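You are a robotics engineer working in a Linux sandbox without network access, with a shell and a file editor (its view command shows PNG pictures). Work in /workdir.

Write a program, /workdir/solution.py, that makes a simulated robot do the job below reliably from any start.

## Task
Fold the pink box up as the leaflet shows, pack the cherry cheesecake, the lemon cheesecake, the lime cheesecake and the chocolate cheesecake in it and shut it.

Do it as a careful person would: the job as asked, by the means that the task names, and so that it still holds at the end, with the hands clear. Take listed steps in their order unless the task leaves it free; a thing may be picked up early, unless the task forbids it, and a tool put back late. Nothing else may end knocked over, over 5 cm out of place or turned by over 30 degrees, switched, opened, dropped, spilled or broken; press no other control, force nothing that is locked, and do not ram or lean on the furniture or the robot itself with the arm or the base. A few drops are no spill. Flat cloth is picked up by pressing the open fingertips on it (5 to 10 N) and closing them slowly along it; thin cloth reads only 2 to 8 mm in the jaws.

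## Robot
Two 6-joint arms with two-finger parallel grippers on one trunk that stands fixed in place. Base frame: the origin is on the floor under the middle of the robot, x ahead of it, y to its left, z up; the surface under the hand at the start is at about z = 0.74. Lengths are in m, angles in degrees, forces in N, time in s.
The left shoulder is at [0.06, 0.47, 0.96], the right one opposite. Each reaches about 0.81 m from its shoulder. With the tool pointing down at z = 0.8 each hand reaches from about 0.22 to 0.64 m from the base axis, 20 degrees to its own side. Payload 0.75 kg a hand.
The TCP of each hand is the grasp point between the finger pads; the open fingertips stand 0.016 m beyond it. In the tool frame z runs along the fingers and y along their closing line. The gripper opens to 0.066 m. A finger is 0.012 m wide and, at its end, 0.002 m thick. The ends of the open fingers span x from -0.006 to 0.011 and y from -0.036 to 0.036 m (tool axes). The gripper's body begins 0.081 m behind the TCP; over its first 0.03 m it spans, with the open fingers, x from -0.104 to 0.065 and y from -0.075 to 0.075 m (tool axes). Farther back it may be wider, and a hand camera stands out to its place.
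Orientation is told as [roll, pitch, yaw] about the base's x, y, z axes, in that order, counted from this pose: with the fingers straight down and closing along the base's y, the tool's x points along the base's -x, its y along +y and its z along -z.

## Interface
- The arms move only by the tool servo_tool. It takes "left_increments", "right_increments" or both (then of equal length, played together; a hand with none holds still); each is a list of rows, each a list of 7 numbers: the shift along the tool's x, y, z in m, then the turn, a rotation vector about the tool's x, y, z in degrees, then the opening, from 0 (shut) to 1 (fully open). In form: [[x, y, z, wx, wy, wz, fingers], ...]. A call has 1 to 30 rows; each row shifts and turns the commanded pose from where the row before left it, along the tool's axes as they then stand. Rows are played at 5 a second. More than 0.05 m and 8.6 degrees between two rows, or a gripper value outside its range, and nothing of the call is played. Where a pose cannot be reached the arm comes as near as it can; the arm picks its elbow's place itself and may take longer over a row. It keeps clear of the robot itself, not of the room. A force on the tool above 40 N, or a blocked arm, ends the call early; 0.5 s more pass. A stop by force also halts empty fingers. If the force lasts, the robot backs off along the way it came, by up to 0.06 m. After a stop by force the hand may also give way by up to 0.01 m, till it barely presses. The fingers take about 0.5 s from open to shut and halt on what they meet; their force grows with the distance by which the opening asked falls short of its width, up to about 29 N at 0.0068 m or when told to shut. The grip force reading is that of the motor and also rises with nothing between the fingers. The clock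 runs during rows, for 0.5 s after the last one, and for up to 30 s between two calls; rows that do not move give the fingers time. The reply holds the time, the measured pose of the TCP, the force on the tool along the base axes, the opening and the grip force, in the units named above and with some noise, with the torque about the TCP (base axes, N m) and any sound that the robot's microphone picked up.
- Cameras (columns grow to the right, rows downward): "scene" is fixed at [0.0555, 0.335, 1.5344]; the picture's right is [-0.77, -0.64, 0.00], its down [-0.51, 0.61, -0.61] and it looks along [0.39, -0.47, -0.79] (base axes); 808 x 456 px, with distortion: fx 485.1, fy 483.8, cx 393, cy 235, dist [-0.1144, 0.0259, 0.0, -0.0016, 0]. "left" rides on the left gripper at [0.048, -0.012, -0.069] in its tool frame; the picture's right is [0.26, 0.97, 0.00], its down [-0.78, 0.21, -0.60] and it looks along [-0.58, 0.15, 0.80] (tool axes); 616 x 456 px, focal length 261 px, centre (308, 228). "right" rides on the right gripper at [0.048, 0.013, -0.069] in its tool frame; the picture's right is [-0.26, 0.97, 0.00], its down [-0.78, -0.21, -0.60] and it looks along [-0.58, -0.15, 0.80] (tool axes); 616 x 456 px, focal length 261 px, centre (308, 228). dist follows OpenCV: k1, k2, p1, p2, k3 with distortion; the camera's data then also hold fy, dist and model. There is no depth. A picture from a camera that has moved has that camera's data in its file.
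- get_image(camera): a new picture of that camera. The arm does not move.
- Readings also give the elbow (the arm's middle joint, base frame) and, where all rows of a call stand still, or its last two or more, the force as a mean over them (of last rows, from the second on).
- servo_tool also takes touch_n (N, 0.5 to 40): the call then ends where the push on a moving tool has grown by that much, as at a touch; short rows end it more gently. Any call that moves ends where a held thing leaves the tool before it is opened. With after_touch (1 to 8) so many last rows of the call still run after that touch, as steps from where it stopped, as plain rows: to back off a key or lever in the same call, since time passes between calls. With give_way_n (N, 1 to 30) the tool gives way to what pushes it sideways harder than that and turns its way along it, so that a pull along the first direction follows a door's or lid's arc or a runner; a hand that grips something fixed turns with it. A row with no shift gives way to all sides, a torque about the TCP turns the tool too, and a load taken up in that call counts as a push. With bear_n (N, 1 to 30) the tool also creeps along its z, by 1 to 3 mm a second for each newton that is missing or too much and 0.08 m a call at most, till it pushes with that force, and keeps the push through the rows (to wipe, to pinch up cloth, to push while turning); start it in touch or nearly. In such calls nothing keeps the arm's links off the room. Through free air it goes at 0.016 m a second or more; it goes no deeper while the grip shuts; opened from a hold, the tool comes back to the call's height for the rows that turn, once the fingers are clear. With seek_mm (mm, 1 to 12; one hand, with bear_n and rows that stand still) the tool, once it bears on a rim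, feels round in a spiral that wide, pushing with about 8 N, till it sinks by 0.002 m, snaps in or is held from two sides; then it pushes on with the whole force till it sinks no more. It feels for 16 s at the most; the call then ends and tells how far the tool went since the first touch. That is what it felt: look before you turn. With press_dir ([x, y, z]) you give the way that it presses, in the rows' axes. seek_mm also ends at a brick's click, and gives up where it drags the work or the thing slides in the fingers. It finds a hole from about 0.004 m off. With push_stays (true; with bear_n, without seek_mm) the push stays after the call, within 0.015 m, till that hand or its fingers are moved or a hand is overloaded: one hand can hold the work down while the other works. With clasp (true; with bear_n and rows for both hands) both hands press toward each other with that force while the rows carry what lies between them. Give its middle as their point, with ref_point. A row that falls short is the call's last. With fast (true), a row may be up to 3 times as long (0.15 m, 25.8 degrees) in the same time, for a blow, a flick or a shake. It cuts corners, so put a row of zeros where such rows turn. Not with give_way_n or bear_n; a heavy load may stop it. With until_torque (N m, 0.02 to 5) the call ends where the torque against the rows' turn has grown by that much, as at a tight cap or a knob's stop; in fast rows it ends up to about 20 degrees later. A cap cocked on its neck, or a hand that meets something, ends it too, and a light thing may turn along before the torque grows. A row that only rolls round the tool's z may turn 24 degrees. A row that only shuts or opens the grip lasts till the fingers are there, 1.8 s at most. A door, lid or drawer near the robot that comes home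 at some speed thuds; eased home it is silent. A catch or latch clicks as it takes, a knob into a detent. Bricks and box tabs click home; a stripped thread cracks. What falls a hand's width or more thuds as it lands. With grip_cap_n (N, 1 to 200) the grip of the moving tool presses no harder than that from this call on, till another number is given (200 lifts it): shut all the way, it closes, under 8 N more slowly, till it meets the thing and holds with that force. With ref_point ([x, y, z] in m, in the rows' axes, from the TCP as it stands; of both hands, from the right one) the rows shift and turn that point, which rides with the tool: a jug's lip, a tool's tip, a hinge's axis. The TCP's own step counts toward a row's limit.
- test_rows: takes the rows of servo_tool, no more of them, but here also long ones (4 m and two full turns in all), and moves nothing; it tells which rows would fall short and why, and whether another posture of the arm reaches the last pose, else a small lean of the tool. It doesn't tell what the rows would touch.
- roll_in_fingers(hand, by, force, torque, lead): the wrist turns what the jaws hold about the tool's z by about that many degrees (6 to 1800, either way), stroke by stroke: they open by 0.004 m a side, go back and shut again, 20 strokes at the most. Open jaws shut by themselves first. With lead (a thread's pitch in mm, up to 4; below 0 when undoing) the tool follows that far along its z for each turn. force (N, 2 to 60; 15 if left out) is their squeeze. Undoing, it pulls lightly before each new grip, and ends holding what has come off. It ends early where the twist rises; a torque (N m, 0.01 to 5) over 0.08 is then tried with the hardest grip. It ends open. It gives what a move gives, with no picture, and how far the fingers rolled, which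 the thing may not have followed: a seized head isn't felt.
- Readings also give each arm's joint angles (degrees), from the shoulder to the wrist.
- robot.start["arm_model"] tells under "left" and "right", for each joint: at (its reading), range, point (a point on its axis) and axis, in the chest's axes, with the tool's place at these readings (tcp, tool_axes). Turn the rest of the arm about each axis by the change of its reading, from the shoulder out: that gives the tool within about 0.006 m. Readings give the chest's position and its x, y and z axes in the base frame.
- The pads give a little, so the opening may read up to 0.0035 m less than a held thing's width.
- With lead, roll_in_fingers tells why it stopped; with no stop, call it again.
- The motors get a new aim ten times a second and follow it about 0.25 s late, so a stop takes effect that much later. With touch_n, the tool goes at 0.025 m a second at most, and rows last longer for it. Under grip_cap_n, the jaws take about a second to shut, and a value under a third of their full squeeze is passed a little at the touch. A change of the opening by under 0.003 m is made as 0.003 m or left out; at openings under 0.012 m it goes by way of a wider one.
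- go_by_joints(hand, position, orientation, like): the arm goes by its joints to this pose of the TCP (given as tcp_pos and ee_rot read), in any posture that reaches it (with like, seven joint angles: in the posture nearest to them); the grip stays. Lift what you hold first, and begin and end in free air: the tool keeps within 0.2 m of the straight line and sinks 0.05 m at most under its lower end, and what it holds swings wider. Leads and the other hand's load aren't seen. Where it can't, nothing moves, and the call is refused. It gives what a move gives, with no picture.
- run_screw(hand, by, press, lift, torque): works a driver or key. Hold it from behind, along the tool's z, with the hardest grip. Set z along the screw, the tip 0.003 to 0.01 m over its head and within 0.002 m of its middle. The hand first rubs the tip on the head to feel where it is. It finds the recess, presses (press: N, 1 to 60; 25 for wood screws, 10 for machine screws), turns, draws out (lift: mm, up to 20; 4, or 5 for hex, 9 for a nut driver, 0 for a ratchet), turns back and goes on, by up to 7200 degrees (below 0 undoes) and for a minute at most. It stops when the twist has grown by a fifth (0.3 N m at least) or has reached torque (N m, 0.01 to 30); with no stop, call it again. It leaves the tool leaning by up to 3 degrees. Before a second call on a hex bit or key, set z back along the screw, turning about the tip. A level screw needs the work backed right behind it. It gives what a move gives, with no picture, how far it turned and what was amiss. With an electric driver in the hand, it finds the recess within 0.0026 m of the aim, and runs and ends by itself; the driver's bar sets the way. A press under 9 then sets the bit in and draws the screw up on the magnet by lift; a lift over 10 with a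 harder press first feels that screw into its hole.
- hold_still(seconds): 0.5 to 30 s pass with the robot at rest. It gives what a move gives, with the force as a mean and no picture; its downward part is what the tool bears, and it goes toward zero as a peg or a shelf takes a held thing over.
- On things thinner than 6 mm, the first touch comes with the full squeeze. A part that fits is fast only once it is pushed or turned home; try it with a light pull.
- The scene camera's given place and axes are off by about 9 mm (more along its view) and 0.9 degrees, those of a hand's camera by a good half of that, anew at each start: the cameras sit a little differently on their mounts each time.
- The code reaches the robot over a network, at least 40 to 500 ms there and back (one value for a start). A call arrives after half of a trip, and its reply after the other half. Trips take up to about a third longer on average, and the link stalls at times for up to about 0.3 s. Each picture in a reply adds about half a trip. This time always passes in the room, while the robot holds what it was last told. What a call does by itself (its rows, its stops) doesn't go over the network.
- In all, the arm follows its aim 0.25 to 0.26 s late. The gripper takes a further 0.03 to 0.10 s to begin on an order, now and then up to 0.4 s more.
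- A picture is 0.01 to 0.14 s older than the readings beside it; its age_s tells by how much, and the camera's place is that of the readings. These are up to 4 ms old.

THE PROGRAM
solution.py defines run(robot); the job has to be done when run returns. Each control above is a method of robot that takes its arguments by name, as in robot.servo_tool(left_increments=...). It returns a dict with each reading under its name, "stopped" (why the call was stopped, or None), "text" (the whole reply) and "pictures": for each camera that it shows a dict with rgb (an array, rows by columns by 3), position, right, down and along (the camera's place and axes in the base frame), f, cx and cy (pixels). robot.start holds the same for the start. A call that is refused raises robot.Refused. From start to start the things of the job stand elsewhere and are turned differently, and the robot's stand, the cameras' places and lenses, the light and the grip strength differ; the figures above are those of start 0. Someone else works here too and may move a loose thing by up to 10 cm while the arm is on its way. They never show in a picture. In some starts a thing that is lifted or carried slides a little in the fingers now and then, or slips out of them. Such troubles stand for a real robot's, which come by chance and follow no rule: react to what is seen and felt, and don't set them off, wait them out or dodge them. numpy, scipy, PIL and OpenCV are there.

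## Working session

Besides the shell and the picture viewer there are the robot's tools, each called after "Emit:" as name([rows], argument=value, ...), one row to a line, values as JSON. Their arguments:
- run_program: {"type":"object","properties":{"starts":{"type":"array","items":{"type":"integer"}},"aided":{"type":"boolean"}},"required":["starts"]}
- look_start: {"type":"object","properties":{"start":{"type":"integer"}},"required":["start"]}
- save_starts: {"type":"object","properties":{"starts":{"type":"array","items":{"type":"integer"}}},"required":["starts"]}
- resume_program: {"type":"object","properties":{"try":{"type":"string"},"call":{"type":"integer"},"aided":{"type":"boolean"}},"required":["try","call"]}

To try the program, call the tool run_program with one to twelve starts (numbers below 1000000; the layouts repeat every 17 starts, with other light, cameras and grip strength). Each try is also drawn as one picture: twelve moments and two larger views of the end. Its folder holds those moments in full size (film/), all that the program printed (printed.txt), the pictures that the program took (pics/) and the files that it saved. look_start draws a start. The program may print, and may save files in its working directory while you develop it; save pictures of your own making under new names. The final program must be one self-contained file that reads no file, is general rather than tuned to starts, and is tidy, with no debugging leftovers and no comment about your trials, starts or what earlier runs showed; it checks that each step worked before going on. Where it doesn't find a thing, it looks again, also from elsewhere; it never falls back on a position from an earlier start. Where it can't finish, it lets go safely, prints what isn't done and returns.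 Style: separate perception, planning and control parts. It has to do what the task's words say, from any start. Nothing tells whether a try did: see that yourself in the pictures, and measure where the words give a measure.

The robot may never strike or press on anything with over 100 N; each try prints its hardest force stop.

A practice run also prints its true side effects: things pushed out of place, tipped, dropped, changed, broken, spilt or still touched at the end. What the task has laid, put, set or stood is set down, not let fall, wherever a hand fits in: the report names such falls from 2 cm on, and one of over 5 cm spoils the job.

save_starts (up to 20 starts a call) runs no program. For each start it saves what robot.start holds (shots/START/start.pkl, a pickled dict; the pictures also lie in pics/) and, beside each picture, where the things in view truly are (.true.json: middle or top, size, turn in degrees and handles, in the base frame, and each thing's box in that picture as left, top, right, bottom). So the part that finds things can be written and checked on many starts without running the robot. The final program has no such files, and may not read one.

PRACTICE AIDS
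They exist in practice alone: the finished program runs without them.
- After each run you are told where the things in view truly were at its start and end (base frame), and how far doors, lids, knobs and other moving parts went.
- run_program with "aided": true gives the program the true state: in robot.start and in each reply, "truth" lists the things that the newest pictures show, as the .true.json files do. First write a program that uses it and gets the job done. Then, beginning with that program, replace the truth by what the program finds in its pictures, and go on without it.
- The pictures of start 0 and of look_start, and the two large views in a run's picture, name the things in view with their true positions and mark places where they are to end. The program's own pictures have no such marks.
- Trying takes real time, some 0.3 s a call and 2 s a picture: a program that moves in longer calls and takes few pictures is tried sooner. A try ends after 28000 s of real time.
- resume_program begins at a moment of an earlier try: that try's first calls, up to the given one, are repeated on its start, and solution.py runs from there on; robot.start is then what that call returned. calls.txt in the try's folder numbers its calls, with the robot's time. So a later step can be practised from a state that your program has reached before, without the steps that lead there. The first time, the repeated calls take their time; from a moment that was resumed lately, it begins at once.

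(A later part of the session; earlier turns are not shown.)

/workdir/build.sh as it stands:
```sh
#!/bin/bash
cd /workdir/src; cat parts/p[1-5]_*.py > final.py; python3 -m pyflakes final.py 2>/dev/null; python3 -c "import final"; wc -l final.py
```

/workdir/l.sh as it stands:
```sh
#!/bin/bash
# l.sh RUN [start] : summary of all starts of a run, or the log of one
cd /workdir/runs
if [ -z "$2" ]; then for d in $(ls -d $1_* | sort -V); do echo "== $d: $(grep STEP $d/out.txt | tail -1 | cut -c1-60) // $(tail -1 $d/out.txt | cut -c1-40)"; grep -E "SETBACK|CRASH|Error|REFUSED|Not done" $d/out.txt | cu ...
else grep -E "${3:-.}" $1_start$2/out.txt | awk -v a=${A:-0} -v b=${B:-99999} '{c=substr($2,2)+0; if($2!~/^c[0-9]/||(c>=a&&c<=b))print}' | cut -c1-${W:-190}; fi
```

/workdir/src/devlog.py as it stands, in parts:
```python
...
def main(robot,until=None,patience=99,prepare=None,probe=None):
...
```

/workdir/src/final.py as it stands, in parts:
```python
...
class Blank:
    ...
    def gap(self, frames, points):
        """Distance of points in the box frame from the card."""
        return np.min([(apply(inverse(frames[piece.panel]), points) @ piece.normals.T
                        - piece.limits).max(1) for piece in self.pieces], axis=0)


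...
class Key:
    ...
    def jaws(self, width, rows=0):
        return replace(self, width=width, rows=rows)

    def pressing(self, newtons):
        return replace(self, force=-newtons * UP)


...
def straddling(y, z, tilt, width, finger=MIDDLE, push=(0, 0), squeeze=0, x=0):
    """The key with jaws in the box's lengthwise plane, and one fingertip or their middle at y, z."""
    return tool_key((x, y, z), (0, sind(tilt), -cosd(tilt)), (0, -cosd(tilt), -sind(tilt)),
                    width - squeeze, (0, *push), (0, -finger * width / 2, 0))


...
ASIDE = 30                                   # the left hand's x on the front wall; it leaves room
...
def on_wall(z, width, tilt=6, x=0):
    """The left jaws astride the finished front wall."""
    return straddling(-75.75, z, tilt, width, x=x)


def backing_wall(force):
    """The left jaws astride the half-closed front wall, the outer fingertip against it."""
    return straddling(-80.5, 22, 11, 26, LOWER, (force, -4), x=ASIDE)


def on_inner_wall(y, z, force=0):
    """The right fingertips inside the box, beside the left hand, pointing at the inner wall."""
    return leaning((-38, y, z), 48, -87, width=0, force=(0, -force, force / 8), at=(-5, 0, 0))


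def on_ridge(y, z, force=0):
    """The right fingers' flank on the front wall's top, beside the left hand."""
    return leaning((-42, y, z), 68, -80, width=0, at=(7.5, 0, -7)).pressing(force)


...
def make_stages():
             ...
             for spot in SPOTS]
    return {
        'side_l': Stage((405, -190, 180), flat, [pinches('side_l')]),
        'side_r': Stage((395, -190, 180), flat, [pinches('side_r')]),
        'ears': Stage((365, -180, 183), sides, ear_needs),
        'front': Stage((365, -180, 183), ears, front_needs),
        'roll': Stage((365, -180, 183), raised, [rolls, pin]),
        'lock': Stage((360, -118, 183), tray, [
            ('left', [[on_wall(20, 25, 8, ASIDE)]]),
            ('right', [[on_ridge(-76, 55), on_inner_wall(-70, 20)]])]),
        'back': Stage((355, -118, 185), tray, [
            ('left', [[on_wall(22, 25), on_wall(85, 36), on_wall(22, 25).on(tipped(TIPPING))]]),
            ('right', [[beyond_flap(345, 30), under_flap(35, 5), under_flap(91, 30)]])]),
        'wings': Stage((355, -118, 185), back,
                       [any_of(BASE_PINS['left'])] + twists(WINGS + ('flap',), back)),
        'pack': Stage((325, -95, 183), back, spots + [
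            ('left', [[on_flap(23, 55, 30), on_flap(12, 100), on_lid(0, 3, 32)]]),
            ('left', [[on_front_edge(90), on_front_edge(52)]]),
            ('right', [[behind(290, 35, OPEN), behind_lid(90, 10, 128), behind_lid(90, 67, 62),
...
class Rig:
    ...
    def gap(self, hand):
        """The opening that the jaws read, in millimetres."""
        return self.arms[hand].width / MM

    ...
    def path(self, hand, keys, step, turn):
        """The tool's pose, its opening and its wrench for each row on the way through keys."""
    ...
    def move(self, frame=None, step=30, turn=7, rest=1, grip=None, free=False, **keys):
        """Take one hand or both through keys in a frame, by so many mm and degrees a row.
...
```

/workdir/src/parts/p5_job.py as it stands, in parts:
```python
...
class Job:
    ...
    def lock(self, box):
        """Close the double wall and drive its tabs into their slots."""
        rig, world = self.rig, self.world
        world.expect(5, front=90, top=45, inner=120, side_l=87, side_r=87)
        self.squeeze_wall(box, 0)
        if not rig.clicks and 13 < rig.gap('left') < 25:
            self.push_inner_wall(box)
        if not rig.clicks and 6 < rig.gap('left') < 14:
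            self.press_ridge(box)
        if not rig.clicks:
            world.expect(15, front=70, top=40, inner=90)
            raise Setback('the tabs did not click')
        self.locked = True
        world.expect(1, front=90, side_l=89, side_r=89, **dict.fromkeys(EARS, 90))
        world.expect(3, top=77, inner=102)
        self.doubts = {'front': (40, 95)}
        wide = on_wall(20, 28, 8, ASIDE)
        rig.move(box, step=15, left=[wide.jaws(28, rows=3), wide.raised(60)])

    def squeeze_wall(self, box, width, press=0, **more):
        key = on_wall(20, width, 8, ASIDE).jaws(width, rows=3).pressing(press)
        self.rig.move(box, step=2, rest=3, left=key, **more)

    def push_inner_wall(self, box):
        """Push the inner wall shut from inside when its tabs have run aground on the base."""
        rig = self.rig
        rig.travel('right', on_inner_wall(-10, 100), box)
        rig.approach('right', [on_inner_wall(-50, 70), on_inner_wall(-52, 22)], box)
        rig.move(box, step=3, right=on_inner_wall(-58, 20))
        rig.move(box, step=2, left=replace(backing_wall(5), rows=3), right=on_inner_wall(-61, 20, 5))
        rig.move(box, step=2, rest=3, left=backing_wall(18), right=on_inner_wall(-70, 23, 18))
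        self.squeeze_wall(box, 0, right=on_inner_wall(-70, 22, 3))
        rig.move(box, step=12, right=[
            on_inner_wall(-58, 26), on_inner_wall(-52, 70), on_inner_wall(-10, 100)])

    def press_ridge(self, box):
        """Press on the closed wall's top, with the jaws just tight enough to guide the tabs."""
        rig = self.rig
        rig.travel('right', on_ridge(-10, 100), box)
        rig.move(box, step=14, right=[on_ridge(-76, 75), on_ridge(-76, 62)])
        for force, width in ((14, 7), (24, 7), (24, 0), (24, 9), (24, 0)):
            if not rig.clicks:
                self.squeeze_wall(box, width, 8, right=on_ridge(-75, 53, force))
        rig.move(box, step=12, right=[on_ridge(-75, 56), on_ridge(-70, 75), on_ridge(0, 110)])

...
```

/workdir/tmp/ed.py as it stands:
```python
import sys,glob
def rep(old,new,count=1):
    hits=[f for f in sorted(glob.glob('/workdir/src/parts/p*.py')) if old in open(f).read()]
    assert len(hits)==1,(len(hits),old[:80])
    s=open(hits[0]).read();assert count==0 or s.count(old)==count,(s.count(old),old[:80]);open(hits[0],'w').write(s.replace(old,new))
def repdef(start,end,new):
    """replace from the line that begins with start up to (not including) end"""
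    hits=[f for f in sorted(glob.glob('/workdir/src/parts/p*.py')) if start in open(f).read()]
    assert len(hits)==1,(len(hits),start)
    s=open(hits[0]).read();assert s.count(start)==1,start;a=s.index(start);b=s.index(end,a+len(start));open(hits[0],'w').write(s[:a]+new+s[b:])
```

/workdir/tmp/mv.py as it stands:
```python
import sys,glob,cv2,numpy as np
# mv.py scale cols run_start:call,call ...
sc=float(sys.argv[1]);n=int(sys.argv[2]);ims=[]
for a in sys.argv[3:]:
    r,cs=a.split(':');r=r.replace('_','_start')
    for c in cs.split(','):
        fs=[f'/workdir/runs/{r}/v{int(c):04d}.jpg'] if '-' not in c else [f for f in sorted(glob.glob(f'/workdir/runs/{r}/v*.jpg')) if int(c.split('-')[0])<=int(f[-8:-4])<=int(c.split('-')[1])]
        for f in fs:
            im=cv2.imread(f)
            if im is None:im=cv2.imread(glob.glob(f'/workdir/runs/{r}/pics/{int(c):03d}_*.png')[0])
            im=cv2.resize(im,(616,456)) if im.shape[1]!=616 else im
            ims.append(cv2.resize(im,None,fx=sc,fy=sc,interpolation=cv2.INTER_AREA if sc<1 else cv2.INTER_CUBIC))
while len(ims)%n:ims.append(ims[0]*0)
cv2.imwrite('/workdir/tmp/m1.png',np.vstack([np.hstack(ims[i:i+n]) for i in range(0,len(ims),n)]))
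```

```bash
cd /workdir; for r in 052_start0 054_start0 053_start4 055_start4; do echo == $r; grep -E "lock|probe|draw_in|click" runs/$r/out.txt | cut -c1-150 | head -24; done; grep -n "def lock" -A32 tmp/parts_051/p5_job.py
```

```text
== 052_start0
== 054_start0
 591 c252       probe sR84 sL83 bR91 bL89 fR88 fL86 F41 T18 I4
 598 c257       probe sR84 sL83 bR91 bL89 fR88 fL86 F40 T18 I4
 614 c262       probe sR84 sL83 bR91 bL89 fR95 F90 T54 I15
 617 c264       probe sR84 sL83 bR91 bL89 fR89 F61 T31 I5
 622 c266       probe sR84 sL84 bR91 bL89 fR93 F88 T60 I12
 626 c268       probe sR90 sL90 bR91 bL89 fR90 F89 T98 I54
 630 c270       probe sR90 sL90 bR91 bL89 fR90 F89 T97 I56
 630 c270   station ['lock'] [355 -118 183] 40 0.1s
 634 c271     m roll_front.draw_in l tip [30 -155 25] err [-0 2 3] F [-2 4 -2] w18.0 sq16
 634 c272       probe sR90 sL90 bR91 bL89 fR90 F89 T96 I64
 637 c273     m roll_front.lock.squeeze_wall l tip [28 -72 25] err [-2 4 5] F [3 -7 8] w17.7 sq29
 637 c274       probe sR90 sL90 bR91 bL89 fR90 F89 T95 I64
 639 c275     m roll_front.lock.push_inner_wall l tip [29 -69 26] err [-1 0 -4] F [-4 8 -2] w22.6 sq3
 639 c276       probe sR90 sL90 bR91 bL89 fR90 F89 T96 I60
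 646 c277     m lock.push_inner_wall.travel r tip [-40 -7 98] err [-2 -1 1] F [3 2 1] w0.0 sq23
 650 c278     m lock.push_inner_wall.approach r tip [-39 -52 21] err [-1 -2 3] F [-2 -1 -1] w0.0 sq22
 650 c278 SETBACK roll the inner wall over the ears : go_by_joints was refused: it found no way there; nothing moved @ roll_front:2253 lock:2278 push_
== 053_start4
== 055_start4
 604 c316   station ['lock'] [360 -119 183] 36 0.1s
 607 c317     m roll_front.draw_in l tip [33 -147 25] err [3 2 3] F [-4 9 -1] w15.9 sq8
 609 c318     m roll_front.lock.squeeze_wall l tip [32 -75 24] err [2 1 4] F [5 -10 6] w12.5 sq18
 609 c319       probe sR89 sL89 bR90 bL89 fR90 F91 T42 I127
 618 c321     m lock.press_ridge.travel r tip [-42 -19 102] err [-1 0 -2] F [-1 -0 2] w0.0 sq18
 620 c322     m roll_front.lock.press_ridge r tip [-40 -84 65] err [0 1 -1] F [4 3 2] w0.0 sq17
 620 c323       probe sR90 sL89 bR90 bL89 fR90 F91 T58 I121
 623 c324     m lock.press_ridge.squeeze_wall l tip [30 -75 20] err [0 1 0] F [1 -4 9] w9.0 sq6
 623 c324     m lock.press_ridge.squeeze_wall r tip [-40 -85 59] err [-0 -1 2] F [1 0 16] w0.0 sq17
 623 c325       probe sR90 sL89 bR90 bL89 fR90 F90 T70 I110
 625 c326   ! press_ridge.squeeze_wall.play heard: click, click
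 625 c326     m lock.press_ridge.squeeze_wall l tip [30 -75 19] err [0 1 -1] F [1 -1 7] w9.1 sq7
 625 c326     m lock.press_ridge.squeeze_wall r tip [-40 -85 58] err [-0 -1 1] F [0 -0 25] w0.0 sq17
 625 c327       probe sR90 sL89 bR90 bL89 fR90 F90 T81 I100
 628 c328     m roll_front.lock.press_ridge r tip [-43 -8 114] err [-3 1 -0] F [-5 -2 -5] w0.0 sq18
 628 c329       probe sR90 sL89 bR90 bL89 fR90 F90 T81 I99
 630 c330     m roll_front.lock l tip [31 -76 81] err [1 0 1] F [-0 0 -3] w28.1 sq0
 660 c346       probe sR90 sL89 bR90 bL89 F90 T79 I101
 662 c348       probe sR90 sL89 bL89 F90 T79 I101
 664 c350       probe sR90 sL89 bL89 F90 T79 I101 L12 P3
 667 c352       probe sR90 sL89 F90 T79 I101 B83 L11
 672 c354       probe sR90 sL89 F90 T79 I101 B90 L27
 676 c356       probe sR90 sL89 bR90 bL90 F90 T78 I103 B43
 679 c358       probe sR90 sL89 bR90 bL90 F90 T76 I103 B36
437:    def lock(self, box):
438-        """Squeeze the double wall and press on its top until the tabs click."""
439-        rig, world = self.rig, self.world
440-        world.expect(5, front=90, top=45, inner=120, side_l=87, side_r=87)
441-        shut, eased = (replace(on_wall(20, width), rows=3) for width in (0, 13))
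442-        rig.move(box, rest=3, left=shut)
443-        if not 6 < rig.gap('left') < 16:
444-            raise Setback('the double wall is not between the fingers')
445-        if not rig.clicks:
446-            rig.move(box, rest=2, left=eased)
447-            rig.travel('right', on_ridge(-10, 100), box)
448-            rig.move(box, step=14, right=[on_ridge(-77, 75), on_ridge(-77, 63)])
449-            for force in (10, 17, 24, 24):
450-                if not rig.clicks:
451-                    rig.move(box, step=2, rest=2, left=eased, right=on_ridge(-76, 53, (1, -force)))
452-                    rig.move(box, rest=4, left=shut)
453-            rig.move(box, step=12, right=[on_ridge(-74, 56), on_ridge(-70, 75), on_ridge(0, 110)])
454-        if not rig.clicks:
455-            world.expect(15, front=70, top=40, inner=90)
456-            raise Setback('the tabs did not click')
457-        self.locked = True
458-        world.expect(1, front=90, side_l=89, side_r=89, **dict.fromkeys(EARS, 90))
459-        world.expect(3, top=77, inner=102)
460-        self.doubts = {'front': (40, 95)}
461-        rig.move(box, step=15, grip=Rig.FULL_GRIP, left=[on_wall(20, 28).jaws(28, rows=3), on_wall(80, 28)])
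462-
463-    def raise_back(self):
464-        """Tip the box so that the right hand gets under the lid, and swing lid and back wall up."""
465-        rig, world = self.rig, self.world
466-        if world.angle('back') > 25:
467-            return
468-        self.bring_box('back', 'wings')
469-        self.inspect('right', ABOVE_LID)
```

```bash
cd /workdir; cat > tmp/e61.py <<'EOF'
from ed import *
repdef("    def push_inner_wall(self, box):","    def press_ridge(",'''    def lever_inner_wall(self, box):
        """Shut an inner wall whose tabs have run aground, lifting it by a roll of the hand."""
        rig = self.rig
        for tilt in (0, -6):
            if not rig.clicks and rig.gap('left') > 13:
                rig.move(box, step=4, left=[straddling(-68, 24, 8, 28, x=ASIDE).jaws(28, rows=3),
                                            straddling(-66.5, 12, tilt, 30, x=ASIDE)])
                rig.move(box, step=2, rest=3, left=[
                    straddling(-80 + width / 2, 12 + rise, tilt + roll, width, x=ASIDE, squeeze=2)
                    for width, roll, rise in ((24, 0, 0), (20, 2, 0), (16, 5, 1), (12, 9, 2), (8, 12, 3))])

''')
rep("""        if not rig.clicks and 13 < rig.gap('left') < 25:
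            self.push_inner_wall(box)
""","""        if rig.gap('left') < 25:
            self.lever_inner_wall(box)
""")
EOF
cd tmp; python3 e61.py; cd ..; ./build.sh; cat > solution.py <<'EOF'
import sys;sys.path.insert(0,'/workdir/src')
import devlog
def run(robot):devlog.main(robot,patience=0,until='raise the back',probe='lever|press_ridge|squeeze')
EOF
```

```text
2518 final.py
```

Emit:
resume_program(try="051_start0", call=250, aided=true)

```text
start 0: the program ran to its end; ended at 676 s after 34 calls; force stops 0; side effects: none; picture: runs/057_start0/film.png
truly, at the start (base frame, m): pink box middle [0.458, -0.188, 0.741], turned 162.0 degrees; cherry cheesecake middle [0.305, 0.167, 0.762], turned -110.0 degrees; pink box inside top [0.457, -0.19, 0.743], turned 162.0 degrees; lemon cheesecake middle [0.381, 0.141, 0.762], turned -60.0 degrees; lime cheesecake middle [0.456, 0.114, 0.762], turned -10.0 degrees; chocolate cheesecake middle [0.532, 0.087, 0.762], turned 40.0 degrees; cake board middle [0.418, 0.127, 0.745], turned -110.0 degrees; pink box right side middle [0.357, -0.155, 0.741], turned to -0.0 degrees (shut 90.0, open 0.0); pink box right back ear middle [0.325, -0.253, 0.741], turned to 0.0 degrees (shut 90.0, open 0.0); pink box back wall middle [0.425, -0.287, 0.741], turned to -0.0 degrees (shut 90.0, open 0.0); pink box right front ear middle [0.39, -0.055, 0.741], turned to -0.0 degrees (shut 90.0, open 0.0); pink box front wall middle [0.491, -0.09, 0.741], turned to -0.0 degrees (shut 90.0, open 0.0); pink box inner wall middle [0.508, -0.037, 0.741], turned to 0.0 degrees (shut 90.0, open 0.0); pink box right lid wing middle [0.302, -0.353, 0.741], turned to 0.0 degrees (shut 90.0, open 0.0); pink box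 wall top middle [0.499, -0.063, 0.741], turned to -0.0 degrees (shut 90.0, open 0.0); pink box lid middle [0.394, -0.38, 0.741], turned to 0.0 degrees (shut 90.0, open 0.0)
truly, at the end (base frame, m): pink box middle [0.359, -0.115, 0.741], turned -176.0 degrees; cherry cheesecake middle [0.305, 0.167, 0.762], turned -110.0 degrees; pink box inside top [0.359, -0.117, 0.743], turned -176.0 degrees; lemon cheesecake middle [0.381, 0.141, 0.762], turned -60.0 degrees; chocolate cheesecake middle [0.532, 0.087, 0.762], turned 40.0 degrees; pink box wall top middle [0.354, -0.039, 0.791], turned to 82.5 degrees (shut 90.0, open 0.0); pink box front wall middle [0.354, -0.036, 0.766], turned to 89.5 degrees (shut 90.0, open 0.0); pink box inner wall middle [0.354, -0.043, 0.767], turned to 96.6 degrees (shut 90.0, open 0.0); cake board middle [0.418, 0.127, 0.745], turned -110.0 degrees; pink box left side middle [0.44, -0.11, 0.766], turned to 88.8 degrees (shut 90.0, open 0.0); pink box right side middle [0.277, -0.12, 0.766], turned to 88.8 degrees (shut 90.0, open 0.0); pink box lid flap middle [0.377, -0.411, 0.742], turned to 0.1 degrees (shut 90.0, open 0.0); pink box left back ear middle [0.418, -0.188, 0.767], turned to 89.0 degrees (shut 90.0, open 0.0); pink box right back ear middle [0.309, -0.194, 0.767], turned to 90.7 degrees (shut 90.0, open 0.0); pink box lid middle [0.371, -0.317, 0.742], turned to -0.0 degrees (shut 90.0, open 0.0); pink box left lid wing middle [0.467, -0.314, 0.742], turned to 0.1 degrees (shut 90.0, open 0.0)
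truly, parts that move: pink box right side turns from 90 (shut) to 0 (open) degrees: -0 at the start, -0 to 91.5 on the way, 88.8 at the end; pink box right back ear turns from 90 (shut) to 0 (open) degrees: 0 at the start, 0 to 91.1 on the way, 90.7 at the end; pink box back wall turns from 90 (shut) to 0 (open) degrees: -0 at the start, -2.1 to 0.1 on the way, 0 at the end; pink box right front ear turns from 90 (shut) to 0 (open) degrees: -0 at the start, -0 to 95.1 on the way, 89.6 at the end; pink box front wall turns from 90 (shut) to 0 (open) degrees: -0 at the start, -0 to 90.5 on the way, 89.5 at the end; pink box inner wall turns from 90 (shut) to 0 (open) degrees: 0 at the start, 0 to 108.8 on the way, 96.6 at the end; pink box right lid wing turns from 90 (shut) to 0 (open) degrees: 0 at the start, 0 to 0.2 on the way, 0.2 at the end; pink box wall top turns from 90 (shut) to 0 (open) degrees: -0 at the start, -0 to 98 on the way, 82.5 at the end
```

```bash
cd /workdir; A=259 ./l.sh 057 0 | tail -45
```

```text
 619 c259     m roll_front.draw_in l tip [29 -156 27] err [-1 1 5] F [-0 2 -0] w17.3 sq14
 621 c260     m roll_front.lock.squeeze_wall l tip [27 -72 26] err [-3 4 6] F [2 -5 8] w17.0 sq29
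 621 c261       probe sR92 sL90 bR91 bL89 fR90 F89 T96 I63
 625 c262     m roll_front.lock.lever_inner_wall l tip [28 -65 14] err [-2 1 2] F [4 -10 5] w28.6 sq1
 625 c263       probe sR90 sL90 bR91 bL89 fR90 F89 T96 I57
 628 c264     m roll_front.lock.lever_inner_wall l tip [28 -76 15] err [-2 0 0] F [-3 7 -1] w11.9 sq29
 628 c265       probe sR90 sL90 bR91 bL89 fR90 F90 T70 I104
 639 c267     m lock.press_ridge.travel r tip [-39 -19 103] err [1 -0 -2] F [-1 -0 1] w0.0 sq14
 642 c268     m roll_front.lock.press_ridge r tip [-39 -84 64] err [1 1 -3] F [4 4 2] w0.0 sq14
 642 c269       probe sR90 sL90 bR91 bL89 fR90 F90 T70 I108
 645 c270     m lock.press_ridge.squeeze_wall l tip [28 -78 15] err [-2 -3 -5] F [1 -5 5] w9.7 sq11
 645 c270     m lock.press_ridge.squeeze_wall r tip [-39 -85 58] err [1 -1 1] F [4 2 17] w0.0 sq15
 645 c271       probe sR90 sL90 bR91 bL89 fR90 F90 T70 I109
 648 c272     m lock.press_ridge.squeeze_wall l tip [28 -78 15] err [-2 -3 -5] F [1 -5 6] w9.7 sq11
 648 c272     m lock.press_ridge.squeeze_wall r tip [-39 -85 58] err [1 -1 1] F [-1 -1 25] w0.0 sq15
 648 c273       probe sR90 sL90 bR91 bL89 fR90 F90 T70 I109
 651 c274     m lock.press_ridge.squeeze_wall l tip [29 -78 14] err [-1 -3 -6] F [-1 -2 6] w8.3 sq29
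 651 c274     m lock.press_ridge.squeeze_wall r tip [-39 -85 57] err [1 -1 -0] F [-1 -2 24] w0.0 sq14
 651 c275       probe sR89 sL89 bR91 bL89 fR90 F90 T79 I101
 654 c276   ! press_ridge.squeeze_wall.play heard: click, click
 654 c276     m lock.press_ridge.squeeze_wall l tip [29 -78 14] err [-1 -3 -6] F [0 -0 -0] w9.4 sq2
 654 c276     m lock.press_ridge.squeeze_wall r tip [-39 -85 57] err [1 -1 -0] F [1 -1 24] w0.0 sq15
 654 c277       probe sR89 sL89 bR91 bL89 fR90 F90 T83 I98
 659 c278     m roll_front.lock.press_ridge r tip [-39 -8 112] err [2 1 -2] F [-4 -3 -4] w0.0 sq14
 659 c279       probe sR89 sL89 bR91 bL89 fR90 F90 T83 I97
 662 c280     m roll_front.lock l tip [30 -74 79] err [0 2 -1] F [-0 -1 -3] w28.1 sq0
 671 c282     m roll_front.travel r tip [-0 303 259] err [-0 3 -1] F [-0 -1 -2] w66.0 sq0
 675 c283     m inspect.go_to_view.travel l tip [-3 -135 178] err [-3 -0 -2] F [-4 6 -0] w66.0 sq0
 675 c284   see roll_front.inspect l ok 225/227 s0.000 c1766 0.4s E[356 -117 183] sR90 sL90 bR90 bL90 fR90 fL90 F90 T77 I102 | T[359 -115 184] OFF T82 I97
 675 c284 STEP raise the back wall 08:31:04 cpu 4
 675 c284 EXIT
 675 c284 END 08:31:04 cpu 4
```

```bash
cd /workdir; cat > tmp/e62.py <<'EOF'
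from ed import *
repdef("def backing_wall(force):","def on_ridge(",'''def wall_lever(tilt):
    """The left jaws reach low over the half-closed wall, and roll outward as they close on it."""
    return ([straddling(-68, 24, 8, 28, x=ASIDE).jaws(28, rows=3),
             straddling(-66.5, 12, tilt, 30, x=ASIDE)],
            [straddling(-80 + width / 2, 12 + rise, tilt + roll, width, squeeze=2, x=ASIDE)
             for width, roll, rise in ((24, 0, 0), (20, 2, 0), (16, 5, 1), (12, 9, 2), (8, 12, 3))])


''')
repdef("    def lever_inner_wall(self, box):","    def press_ridge(",'''    def lever_inner_wall(self, box, tilt):
        """Shut an inner wall whose tabs have run aground: the inner finger lifts it as it pushes."""
        down, shut = wall_lever(tilt)
        self.rig.move(box, step=4, left=down)
        self.rig.move(box, step=2, rest=3, left=shut)

''')
rep("""        self.squeeze_wall(box, 0)
        if rig.gap('left') < 25:
            self.lever_inner_wall(box)
""","""        rig.move(box, step=2, rest=3, left=on_wall(20, 0, 8, ASIDE).jaws(0, rows=3))
        for tilt in (0, -6):
            if not rig.clicks and 13.5 < rig.gap('left') < 28:
                self.lever_inner_wall(box, tilt)
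""")
repdef("    def squeeze_wall(self, box, width","    def lever_inner_wall(","")
rep("""                self.squeeze_wall(box, width, 8, right=on_ridge(-75, 53, force))
""","""                rig.move(box, step=2, rest=3, right=on_ridge(-75, 53, force),
                         left=on_wall(17, width, 8, ASIDE).jaws(width, rows=3).pressing(6))
""")
rep("""            ('left', [[on_wall(20, 25, 8, ASIDE)]]),
            ('right', [[on_ridge(-76, 55), on_inner_wall(-70, 20)]])]),
""","""            ('left', [wall_lever(-6)[0]]), ('right', [[on_ridge(-76, 55)]])]),
""")
rep("wide = on_wall(20, 28, 8, ASIDE)","wide = on_wall(17, 28, 8, ASIDE)")
EOF
cd tmp; python3 e62.py; cd ..; ./build.sh; cat > solution.py <<'EOF'
import sys;sys.path.insert(0,'/workdir/src')
import devlog
def run(robot):devlog.main(robot,patience=0,probe='swing_lid|tuck|shut$')
EOF
```

```text
2508 final.py
```

Emit:
resume_program(try="055_start4", call=407, aided=true)

```text
start 4: the program ran to its end; ended at 922 s after 58 calls; force stops 0; side effects: mini cake1 is still touched; mini cake1 does not stay where it was left; picture: runs/058_start4/film.png
truly, at the start (base frame, m): pink box middle [0.416, -0.178, 0.741], turned -168.0 degrees; cherry cheesecake middle [0.618, 0.057, 0.762], turned 82.0 degrees; pink box inside top [0.417, -0.18, 0.743], turned -168.0 degrees; lemon cheesecake middle [0.539, 0.069, 0.762], turned 132.0 degrees; lime cheesecake middle [0.459, 0.08, 0.762], turned -178.0 degrees; chocolate cheesecake middle [0.38, 0.091, 0.762], turned -128.0 degrees; pink box right side middle [0.313, -0.2, 0.741], turned to -0.0 degrees (shut 90.0, open 0.0); pink box inner wall middle [0.383, -0.022, 0.741], turned to 0.0 degrees (shut 90.0, open 0.0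); pink box right back ear middle [0.334, -0.301, 0.741], turned to 0.0 degrees (shut 90.0, open 0.0); cake board middle [0.499, 0.074, 0.745], turned 82.0 degrees; pink box back wall middle [0.438, -0.279, 0.741], turned to -0.0 degrees (shut 90.0, open 0.0); pink box wall top middle [0.389, -0.049, 0.741], turned to -0.0 degrees (shut 90.0, open 0.0); pink box right front ear middle [0.291, -0.097, 0.741], turned to -0.0 degrees (shut 90.0, open 0.0); pink box front wall middle [0.395, -0.076, 0.741], turned to -0.0 degrees (shut 90.0, open 0.0); pink box left side middle [0.52, -0.156, 0.741], turned to -0.0 degrees (shut 90.0, open 0.0); pink box right lid wing middle [0.365, -0.399, 0.741], turned to 0.0 degrees (shut 90.0, open 0.0)
truly, at the end (base frame, m): pink box middle [0.329, -0.079, 0.741], turned -177.0 degrees; cherry cheesecake middle [0.36, -0.115, 0.755], turned 32.0 degrees; pink box inside top [0.329, -0.081, 0.743], turned -177.0 degrees; lemon cheesecake middle [0.3, -0.118, 0.815], turned 85.0 degrees; lime cheesecake middle [0.459, 0.079, 0.762], turned -178.0 degrees; chocolate cheesecake middle [0.379, 0.091, 0.762], turned -128.0 degrees; pink box right back ear middle [0.279, -0.158, 0.766], turned to 90.2 degrees (shut 90.0, open 0.0); pink box right side middle [0.247, -0.084, 0.766], turned to 89.5 degrees (shut 90.0, open 0.0); pink box back wall middle [0.335, -0.182, 0.748], turned to 15.3 degrees (shut 90.0, open 0.0); pink box left back ear middle [0.388, -0.152, 0.767], turned to 89.4 degrees (shut 90.0, open 0.0); pink box wall top middle [0.324, -0.003, 0.792], turned to 73.4 degrees (shut 90.0, open 0.0); pink box inner wall middle [0.324, -0.007, 0.768], turned to 105.4 degrees (shut 90.0, open 0.0); pink box front wall middle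 [0.324, 0.0, 0.766], turned to 89.7 degrees (shut 90.0, open 0.0); pink box left side middle [0.411, -0.074, 0.766], turned to 88.5 degrees (shut 90.0, open 0.0); pink box right lid wing middle [0.263, -0.272, 0.803], turned to 91.9 degrees (shut 90.0, open 0.0); pink box lid middle [0.34, -0.273, 0.785], turned to 9.0 degrees (shut 90.0, open 0.0)
truly, parts that move: pink box right side turns from 90 (shut) to 0 (open) degrees: -0 at the start, -0 to 89.7 on the way, 89.5 at the end; pink box inner wall turns from 90 (shut) to 0 (open) degrees: 0 at the start, 0 to 134 on the way, 105.4 at the end; pink box right back ear turns from 90 (shut) to 0 (open) degrees: 0 at the start, 0 to 90.5 on the way, 90.2 at the end; pink box back wall turns from 90 (shut) to 0 (open) degrees: -0 at the start, -2 to 36.3 on the way, 15.3 at the end; pink box wall top turns from 90 (shut) to 0 (open) degrees: -0 at the start, -0 to 81 on the way, 73.4 at the end; pink box right front ear turns from 90 (shut) to 0 (open) degrees: -0 at the start, -0 to 90.1 on the way, 89.6 at the end; pink box front wall turns from 90 (shut) to 0 (open) degrees: -0 at the start, -0 to 90.6 on the way, 89.7 at the end; pink box left side turns from 90 (shut) to 0 (open) degrees: -0 at the start, -0 to 89.4 on the way, 88.5 at the end
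```

```bash
cd /workdir; W=210 ./l.sh 058 4 'see|cake|STEP|SETB|station|!|probe|CRASH|Error|File|twist|grasp' | tail -75
```

```text
 813 c411   see recover.inspect r ok 116/121 s0.000 c1371 0.8s E[326 -121 192] sR90 sL90 bR91 bL90 fR90 fL90 wR93 wL95 F91 T76 I102 B38 L6 P-5 | T[328 -116 193]
 813 c411 STEP fold the wings and the flap 08:38:12 cpu 2
 818 c413   see fold_wings.pin.glance l ok 153/165 s0.000 c8317 0.3s E[326 -121 192] sR90 sL90 bR91 bL90 fR90 fL90 wR93 wL94 F91 T76 I102 B38 L7 P-5 | T[328 -116 193]
 826 c416     m fold_wings.twist.travel r tip [7 275 177] err [-1 1 0] F [-0 0 2] w26.0 sq0
 826 c417   see fold_wings.twist.glance r ok 118/129 s0.052 c679 0.2s E[326 -121 192] sR89 sL89 bR91 bL90 fR90 fL90 wR93 wL94 F91 T76 I102 B38 L6 P-5 | T[328 -117 193]
 828 c418     m fold_wings.twist.approach r tip [-0 241 148] err [-0 0 0] F [-0 1 2] w26.0 sq0
 829 c419     m twist.grasp.set_jaws r tip [-0 241 147] err [-0 0 -1] F [-0 1 3] w2.0 sq22
 834 c420     m fold_wings.twist r tip [-0 261 54] err [-0 -1 -0] F [3 2 2] w2.0 sq22
 840 c421     m fold_wings.twist r tip [8 209 197] err [-0 -1 -1] F [-0 0 -3] w20.0 sq0
 844 c423   see fold_wings.inspect r ok 112/124 s0.006 c1340 1.3s E[325 -122 192] sR89 sL89 bR91 bL90 fR90 fL90 wR91 wL93 F91 T76 I102 B10 L18 P52 | T[328 -118 193] OFF B17 P56 L10
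 848 c424 STEP pack the cherry cheesecake 08:39:02 cpu 5
 848 c424   station ('pack',) [325 -83 183] 16 0.3s
 851 c426   see slide_by_front.grip_front.inspect l ok 237/255 s0.000 c2034 0.2s E[325 -122 192] sR90 sL90 bR91 bL90 fR90 fL90 wR93 wL94 F91 T76 I102 B12 L17 P50 | T[328 -117 193] OFF P56
 856 c428   see slide_by_front.grip_front.glance l ok 9/11 s0.000 c4102 0.1s E[325 -122 192] sR90 sL90 bR91 bL90 fR90 fL90 wR93 wL94 F91 T76 I102 B12 L17 P50 | T[328 -117 193] OFF P56
 861 c430     m grip_front.grasp.set_jaws l tip [-0 -77 18] err [-0 -2 -4] F [1 -3 3] w9.5 sq10
 870 c434   see bring_box.slide_by_front.inspect l ok 231/252 s0.000 c2000 0.2s E[324 -86 184] sR90 sL90 bR91 bL90 fR90 fL90 wR93 wL94 F90 T75 I102 B12 L16 P51 | T[327 -80 184] OFF P56
 874 c435     m pack.search_cakes.travel l tip [3 -186 266] err [1 -0 1] F [4 -6 -2] w66.0 sq0
 874 c436   see pack.search_cakes l ok 114/120 s0.000 c1004 0.2s E[324 -85 183] sR90 sL90 bR91 bL90 fR90 fL90 wR93 wL94 F90 T75 I102 B12 L15 P51 | T[327 -80 184] OFF P56 L9
 874 c436   cakes che[611 50 775] lem[540 61 764] lim[459 73 767] cho[379 85 769] board [490 80 -8] | T che[618 57 762] lem[539 69 762] lim[459 80 762] cho[380 91 762]
 878 c438   see pack.see_cake l BAD 0/0 s0.000 c0 0.1s E[324 -85 183] sR90 sL90 bR91 bL90 fR90 fL90 wR93 wL94 F90 T75 I102 B12 L15 P51 | T[327 -80 184] OFF P56 L9
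 878 c438   cake cherry [616 54 774] | T che[618 57 762] lem[539 69 762] lim[459 80 762] cho[380 91 762]
 881 c441   see pack.see_cake l BAD 0/0 s0.000 c0 0.1s E[324 -85 183] sR90 sL90 bR91 bL90 fR90 fL90 wR93 wL94 F90 T75 I102 B12 L15 P51 | T[327 -80 184] OFF P56 L9
 881 c441   cake cherry [615 54 773] | T che[618 57 762] lem[539 69 762] lim[459 80 762] cho[380 91 762]
 886 c443     m pack.grasp.set_jaws l tip [-301 -123 15] err [-0 -3 -3] F [6 -5 4] w41.9 sq2
 892 c446   see pack.glance l ok 86/105 s0.029 c5698 0.2s E[324 -85 183] sR90 sL90 bR91 bL91 fR90 fL90 wR93 wL94 F90 T75 I102 B12 L14 P51 | T[327 -80 184] OFF L9
 903 c454   see pack.see_cake l ok 146/156 s0.036 c4931 0.2s E[325 -83 183] sR90 sL90 bR91 bL90 fR90 fL90 wR93 wL94 F90 T75 I102 B12 L13 P52 | T[329 -79 183] OFF L9
 903 c454   cake cherry [356 -118 766] | T che[360 -115 755] lem[538 68 762] lim[459 79 762] cho[379 91 762]
 903 c454 STEP pack the lemon cheesecake 08:40:13 cpu 10
 907 c456   see pack.see_cake l BAD 0/0 s0.000 c0 0.1s E[325 -83 183] sR90 sL90 bR91 bL90 fR90 fL90 wR93 wL94 F90 T75 I102 B12 L13 P52 | T[329 -79 183] OFF P56 L9
 907 c456   cake lemon [535 64 772] | T che[360 -115 755] lem[538 68 762] lim[459 79 762] cho[379 91 762]
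 911 c460   see pack.see_cake l BAD 0/0 s0.000 c0 0.1s E[325 -83 183] sR90 sL90 bR91 bL90 fR90 fL90 wR93 wL94 F90 T75 I102 B12 L13 P52 | T[329 -79 183] OFF P56 L9
 911 c460   cake lemon [534 64 773] | T che[360 -115 755] lem[538 68 762] lim[459 79 762] cho[379 91 762]
 916 c462     m pack.grasp.set_jaws l tip [-214 -138 12] err [3 -1 -5] F [1 -1 5] w41.9 sq4
 922 c465   see pack.glance l BAD 95/116 s0.104 c5490 0.3s E[325 -83 183] sR90 sL90 bR91 bL90 fR90 fL90 wR93 wL94 F90 T75 I102 B12 L13 P52 | T[329 -79 183] OFF L9
 922 c465 SETBACK pack the lemon cheesecake : the box is not as it was last seen @ pack:2424 glance:1924
 922 c465 PRINT pack the lemon cheesecake: the box is not as it was last seen
```

```bash
cd /workdir; python3 tmp/mv.py 1 2 058_4:446,454,465,441; A=443 B=465 W=150 ./l.sh 058 4 ' m '; cat tmp/rp.py
```

```text
 886 c443     m pack.grasp.set_jaws l tip [-301 -123 15] err [-0 -3 -3] F [6 -5 4] w41.9 sq2
 888 c444     m pack l tip [-302 -122 58] err [-1 -1 -4] F [1 -1 -3] w41.0 sq3
 892 c445     m pack.travel l tip [-29 37 68] err [1 1 -2] F [-2 2 1] w41.0 sq2
 894 c447     m pack.approach l tip [-29 36 35] err [1 0 -3] F [-1 1 2] w41.0 sq2
 895 c448     m pack.approach l tip [-30 37 40] err [-0 1 2] F [2 -6 -0] w41.0 sq3
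 896 c449     m pack.approach l tip [-32 37 38] err [-2 1 -0] F [-5 9 -3] w41.0 sq3
 896 c450     m pack.approach l tip [-31 35 38] err [-1 -0 -1] F [-4 5 -2] w41.0 sq2
 898 c451     m pack l tip [-31 35 7] err [-1 -1 -1] F [3 -7 3] w41.0 sq2
 901 c452     m pack l tip [-30 35 6] err [-0 -1 -1] F [1 -2 0] w55.0 sq0
 903 c453     m pack l tip [-29 35 81] err [1 -0 -2] F [0 -1 -3] w55.0 sq0
 907 c455     m pack.travel l tip [-222 -134 67] err [0 -1 -0] F [-2 1 3] w66.0 sq0
 909 c457     m pack.approach l tip [-219 -137 46] err [-2 -1 2] F [-6 5 0] w66.0 sq0
 910 c458     m pack.approach l tip [-219 -137 46] err [-1 -1 2] F [-5 4 1] w66.0 sq0
 911 c459     m pack.approach l tip [-217 -137 44] err [-0 -0 0] F [-6 5 -0] w66.0 sq0
 913 c461     m pack l tip [-215 -138 14] err [2 -1 -2] F [-2 2 1] w66.0 sq0
 916 c462     m pack.grasp.set_jaws l tip [-214 -138 12] err [3 -1 -5] F [1 -1 5] w41.9 sq4
 918 c463     m pack l tip [-215 -137 59] err [1 -0 -3] F [-0 -0 -3] w40.3 sq2
 922 c464     m pack.travel l tip [29 33 65] err [-1 -1 -5] F [-1 2 2] w39.5 sq3
"""offline replay of looks: load(run,start,call) -> world, pictures, args, kwargs, truth"""
import sys,glob,json,pickle,time
sys.path.insert(0,'/workdir/src')
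from devlog import *
import final as F
def load(run,call):
    d='/workdir/runs/'+run.replace('_','_start')
    w,ps,a,k,tr=pickle.load(open(f'{d}/w{call:04d}.pkl','rb'))
    pics=[]
    for e in ps:
        cam,c,j=e[:3]
        if len(e)>3:data=dict(e[3]);data['rgb']=cv2.imdecode(data['rgb'],1)
        else:
            gi=[int(l.split()[0]) for l in open(d+'/calls.txt') if 'get_image' in l]
            fs=[f for f in sorted(glob.glob(d+'/pics/*.png')) if not f.split('/')[-1].startswith('000')]
            f=fs[gi.index(c)];data=json.load(open(f[:-4]+'.json'));data['rgb']=cv2.imread(f)[...,::-1]
        p=Picture(cam,data);p.joints=j;view=inverse(w.camera(p)[0])
        p.mask_robot([apply(view,x) for h in HANDS for x in w.robot_parts(h)]);pics.append(p)
    return w,pics,a,k,tr
def show(ims,n=3,name='m1'):
    ims=[cv2.resize(i,(616,456)) if i.shape[1]==808 else i for i in ims]
    while len(ims)%n:ims.append(ims[0]*0)
    cv2.imwrite(f'/workdir/tmp/{name}.png',np.vstack([np.hstack(ims[i:i+n]) for i in range(0,len(ims),n)]))
def desc(w,f,tr):
    G['truth']=tr;w2=copy.deepcopy(w);w2.state=f.state
    return f'{"ok " if f.good else "BAD"} {f.matched}/{f.edges} s{f.stray:.3f} c{f.cover:.0f} '+compare(w2)
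```

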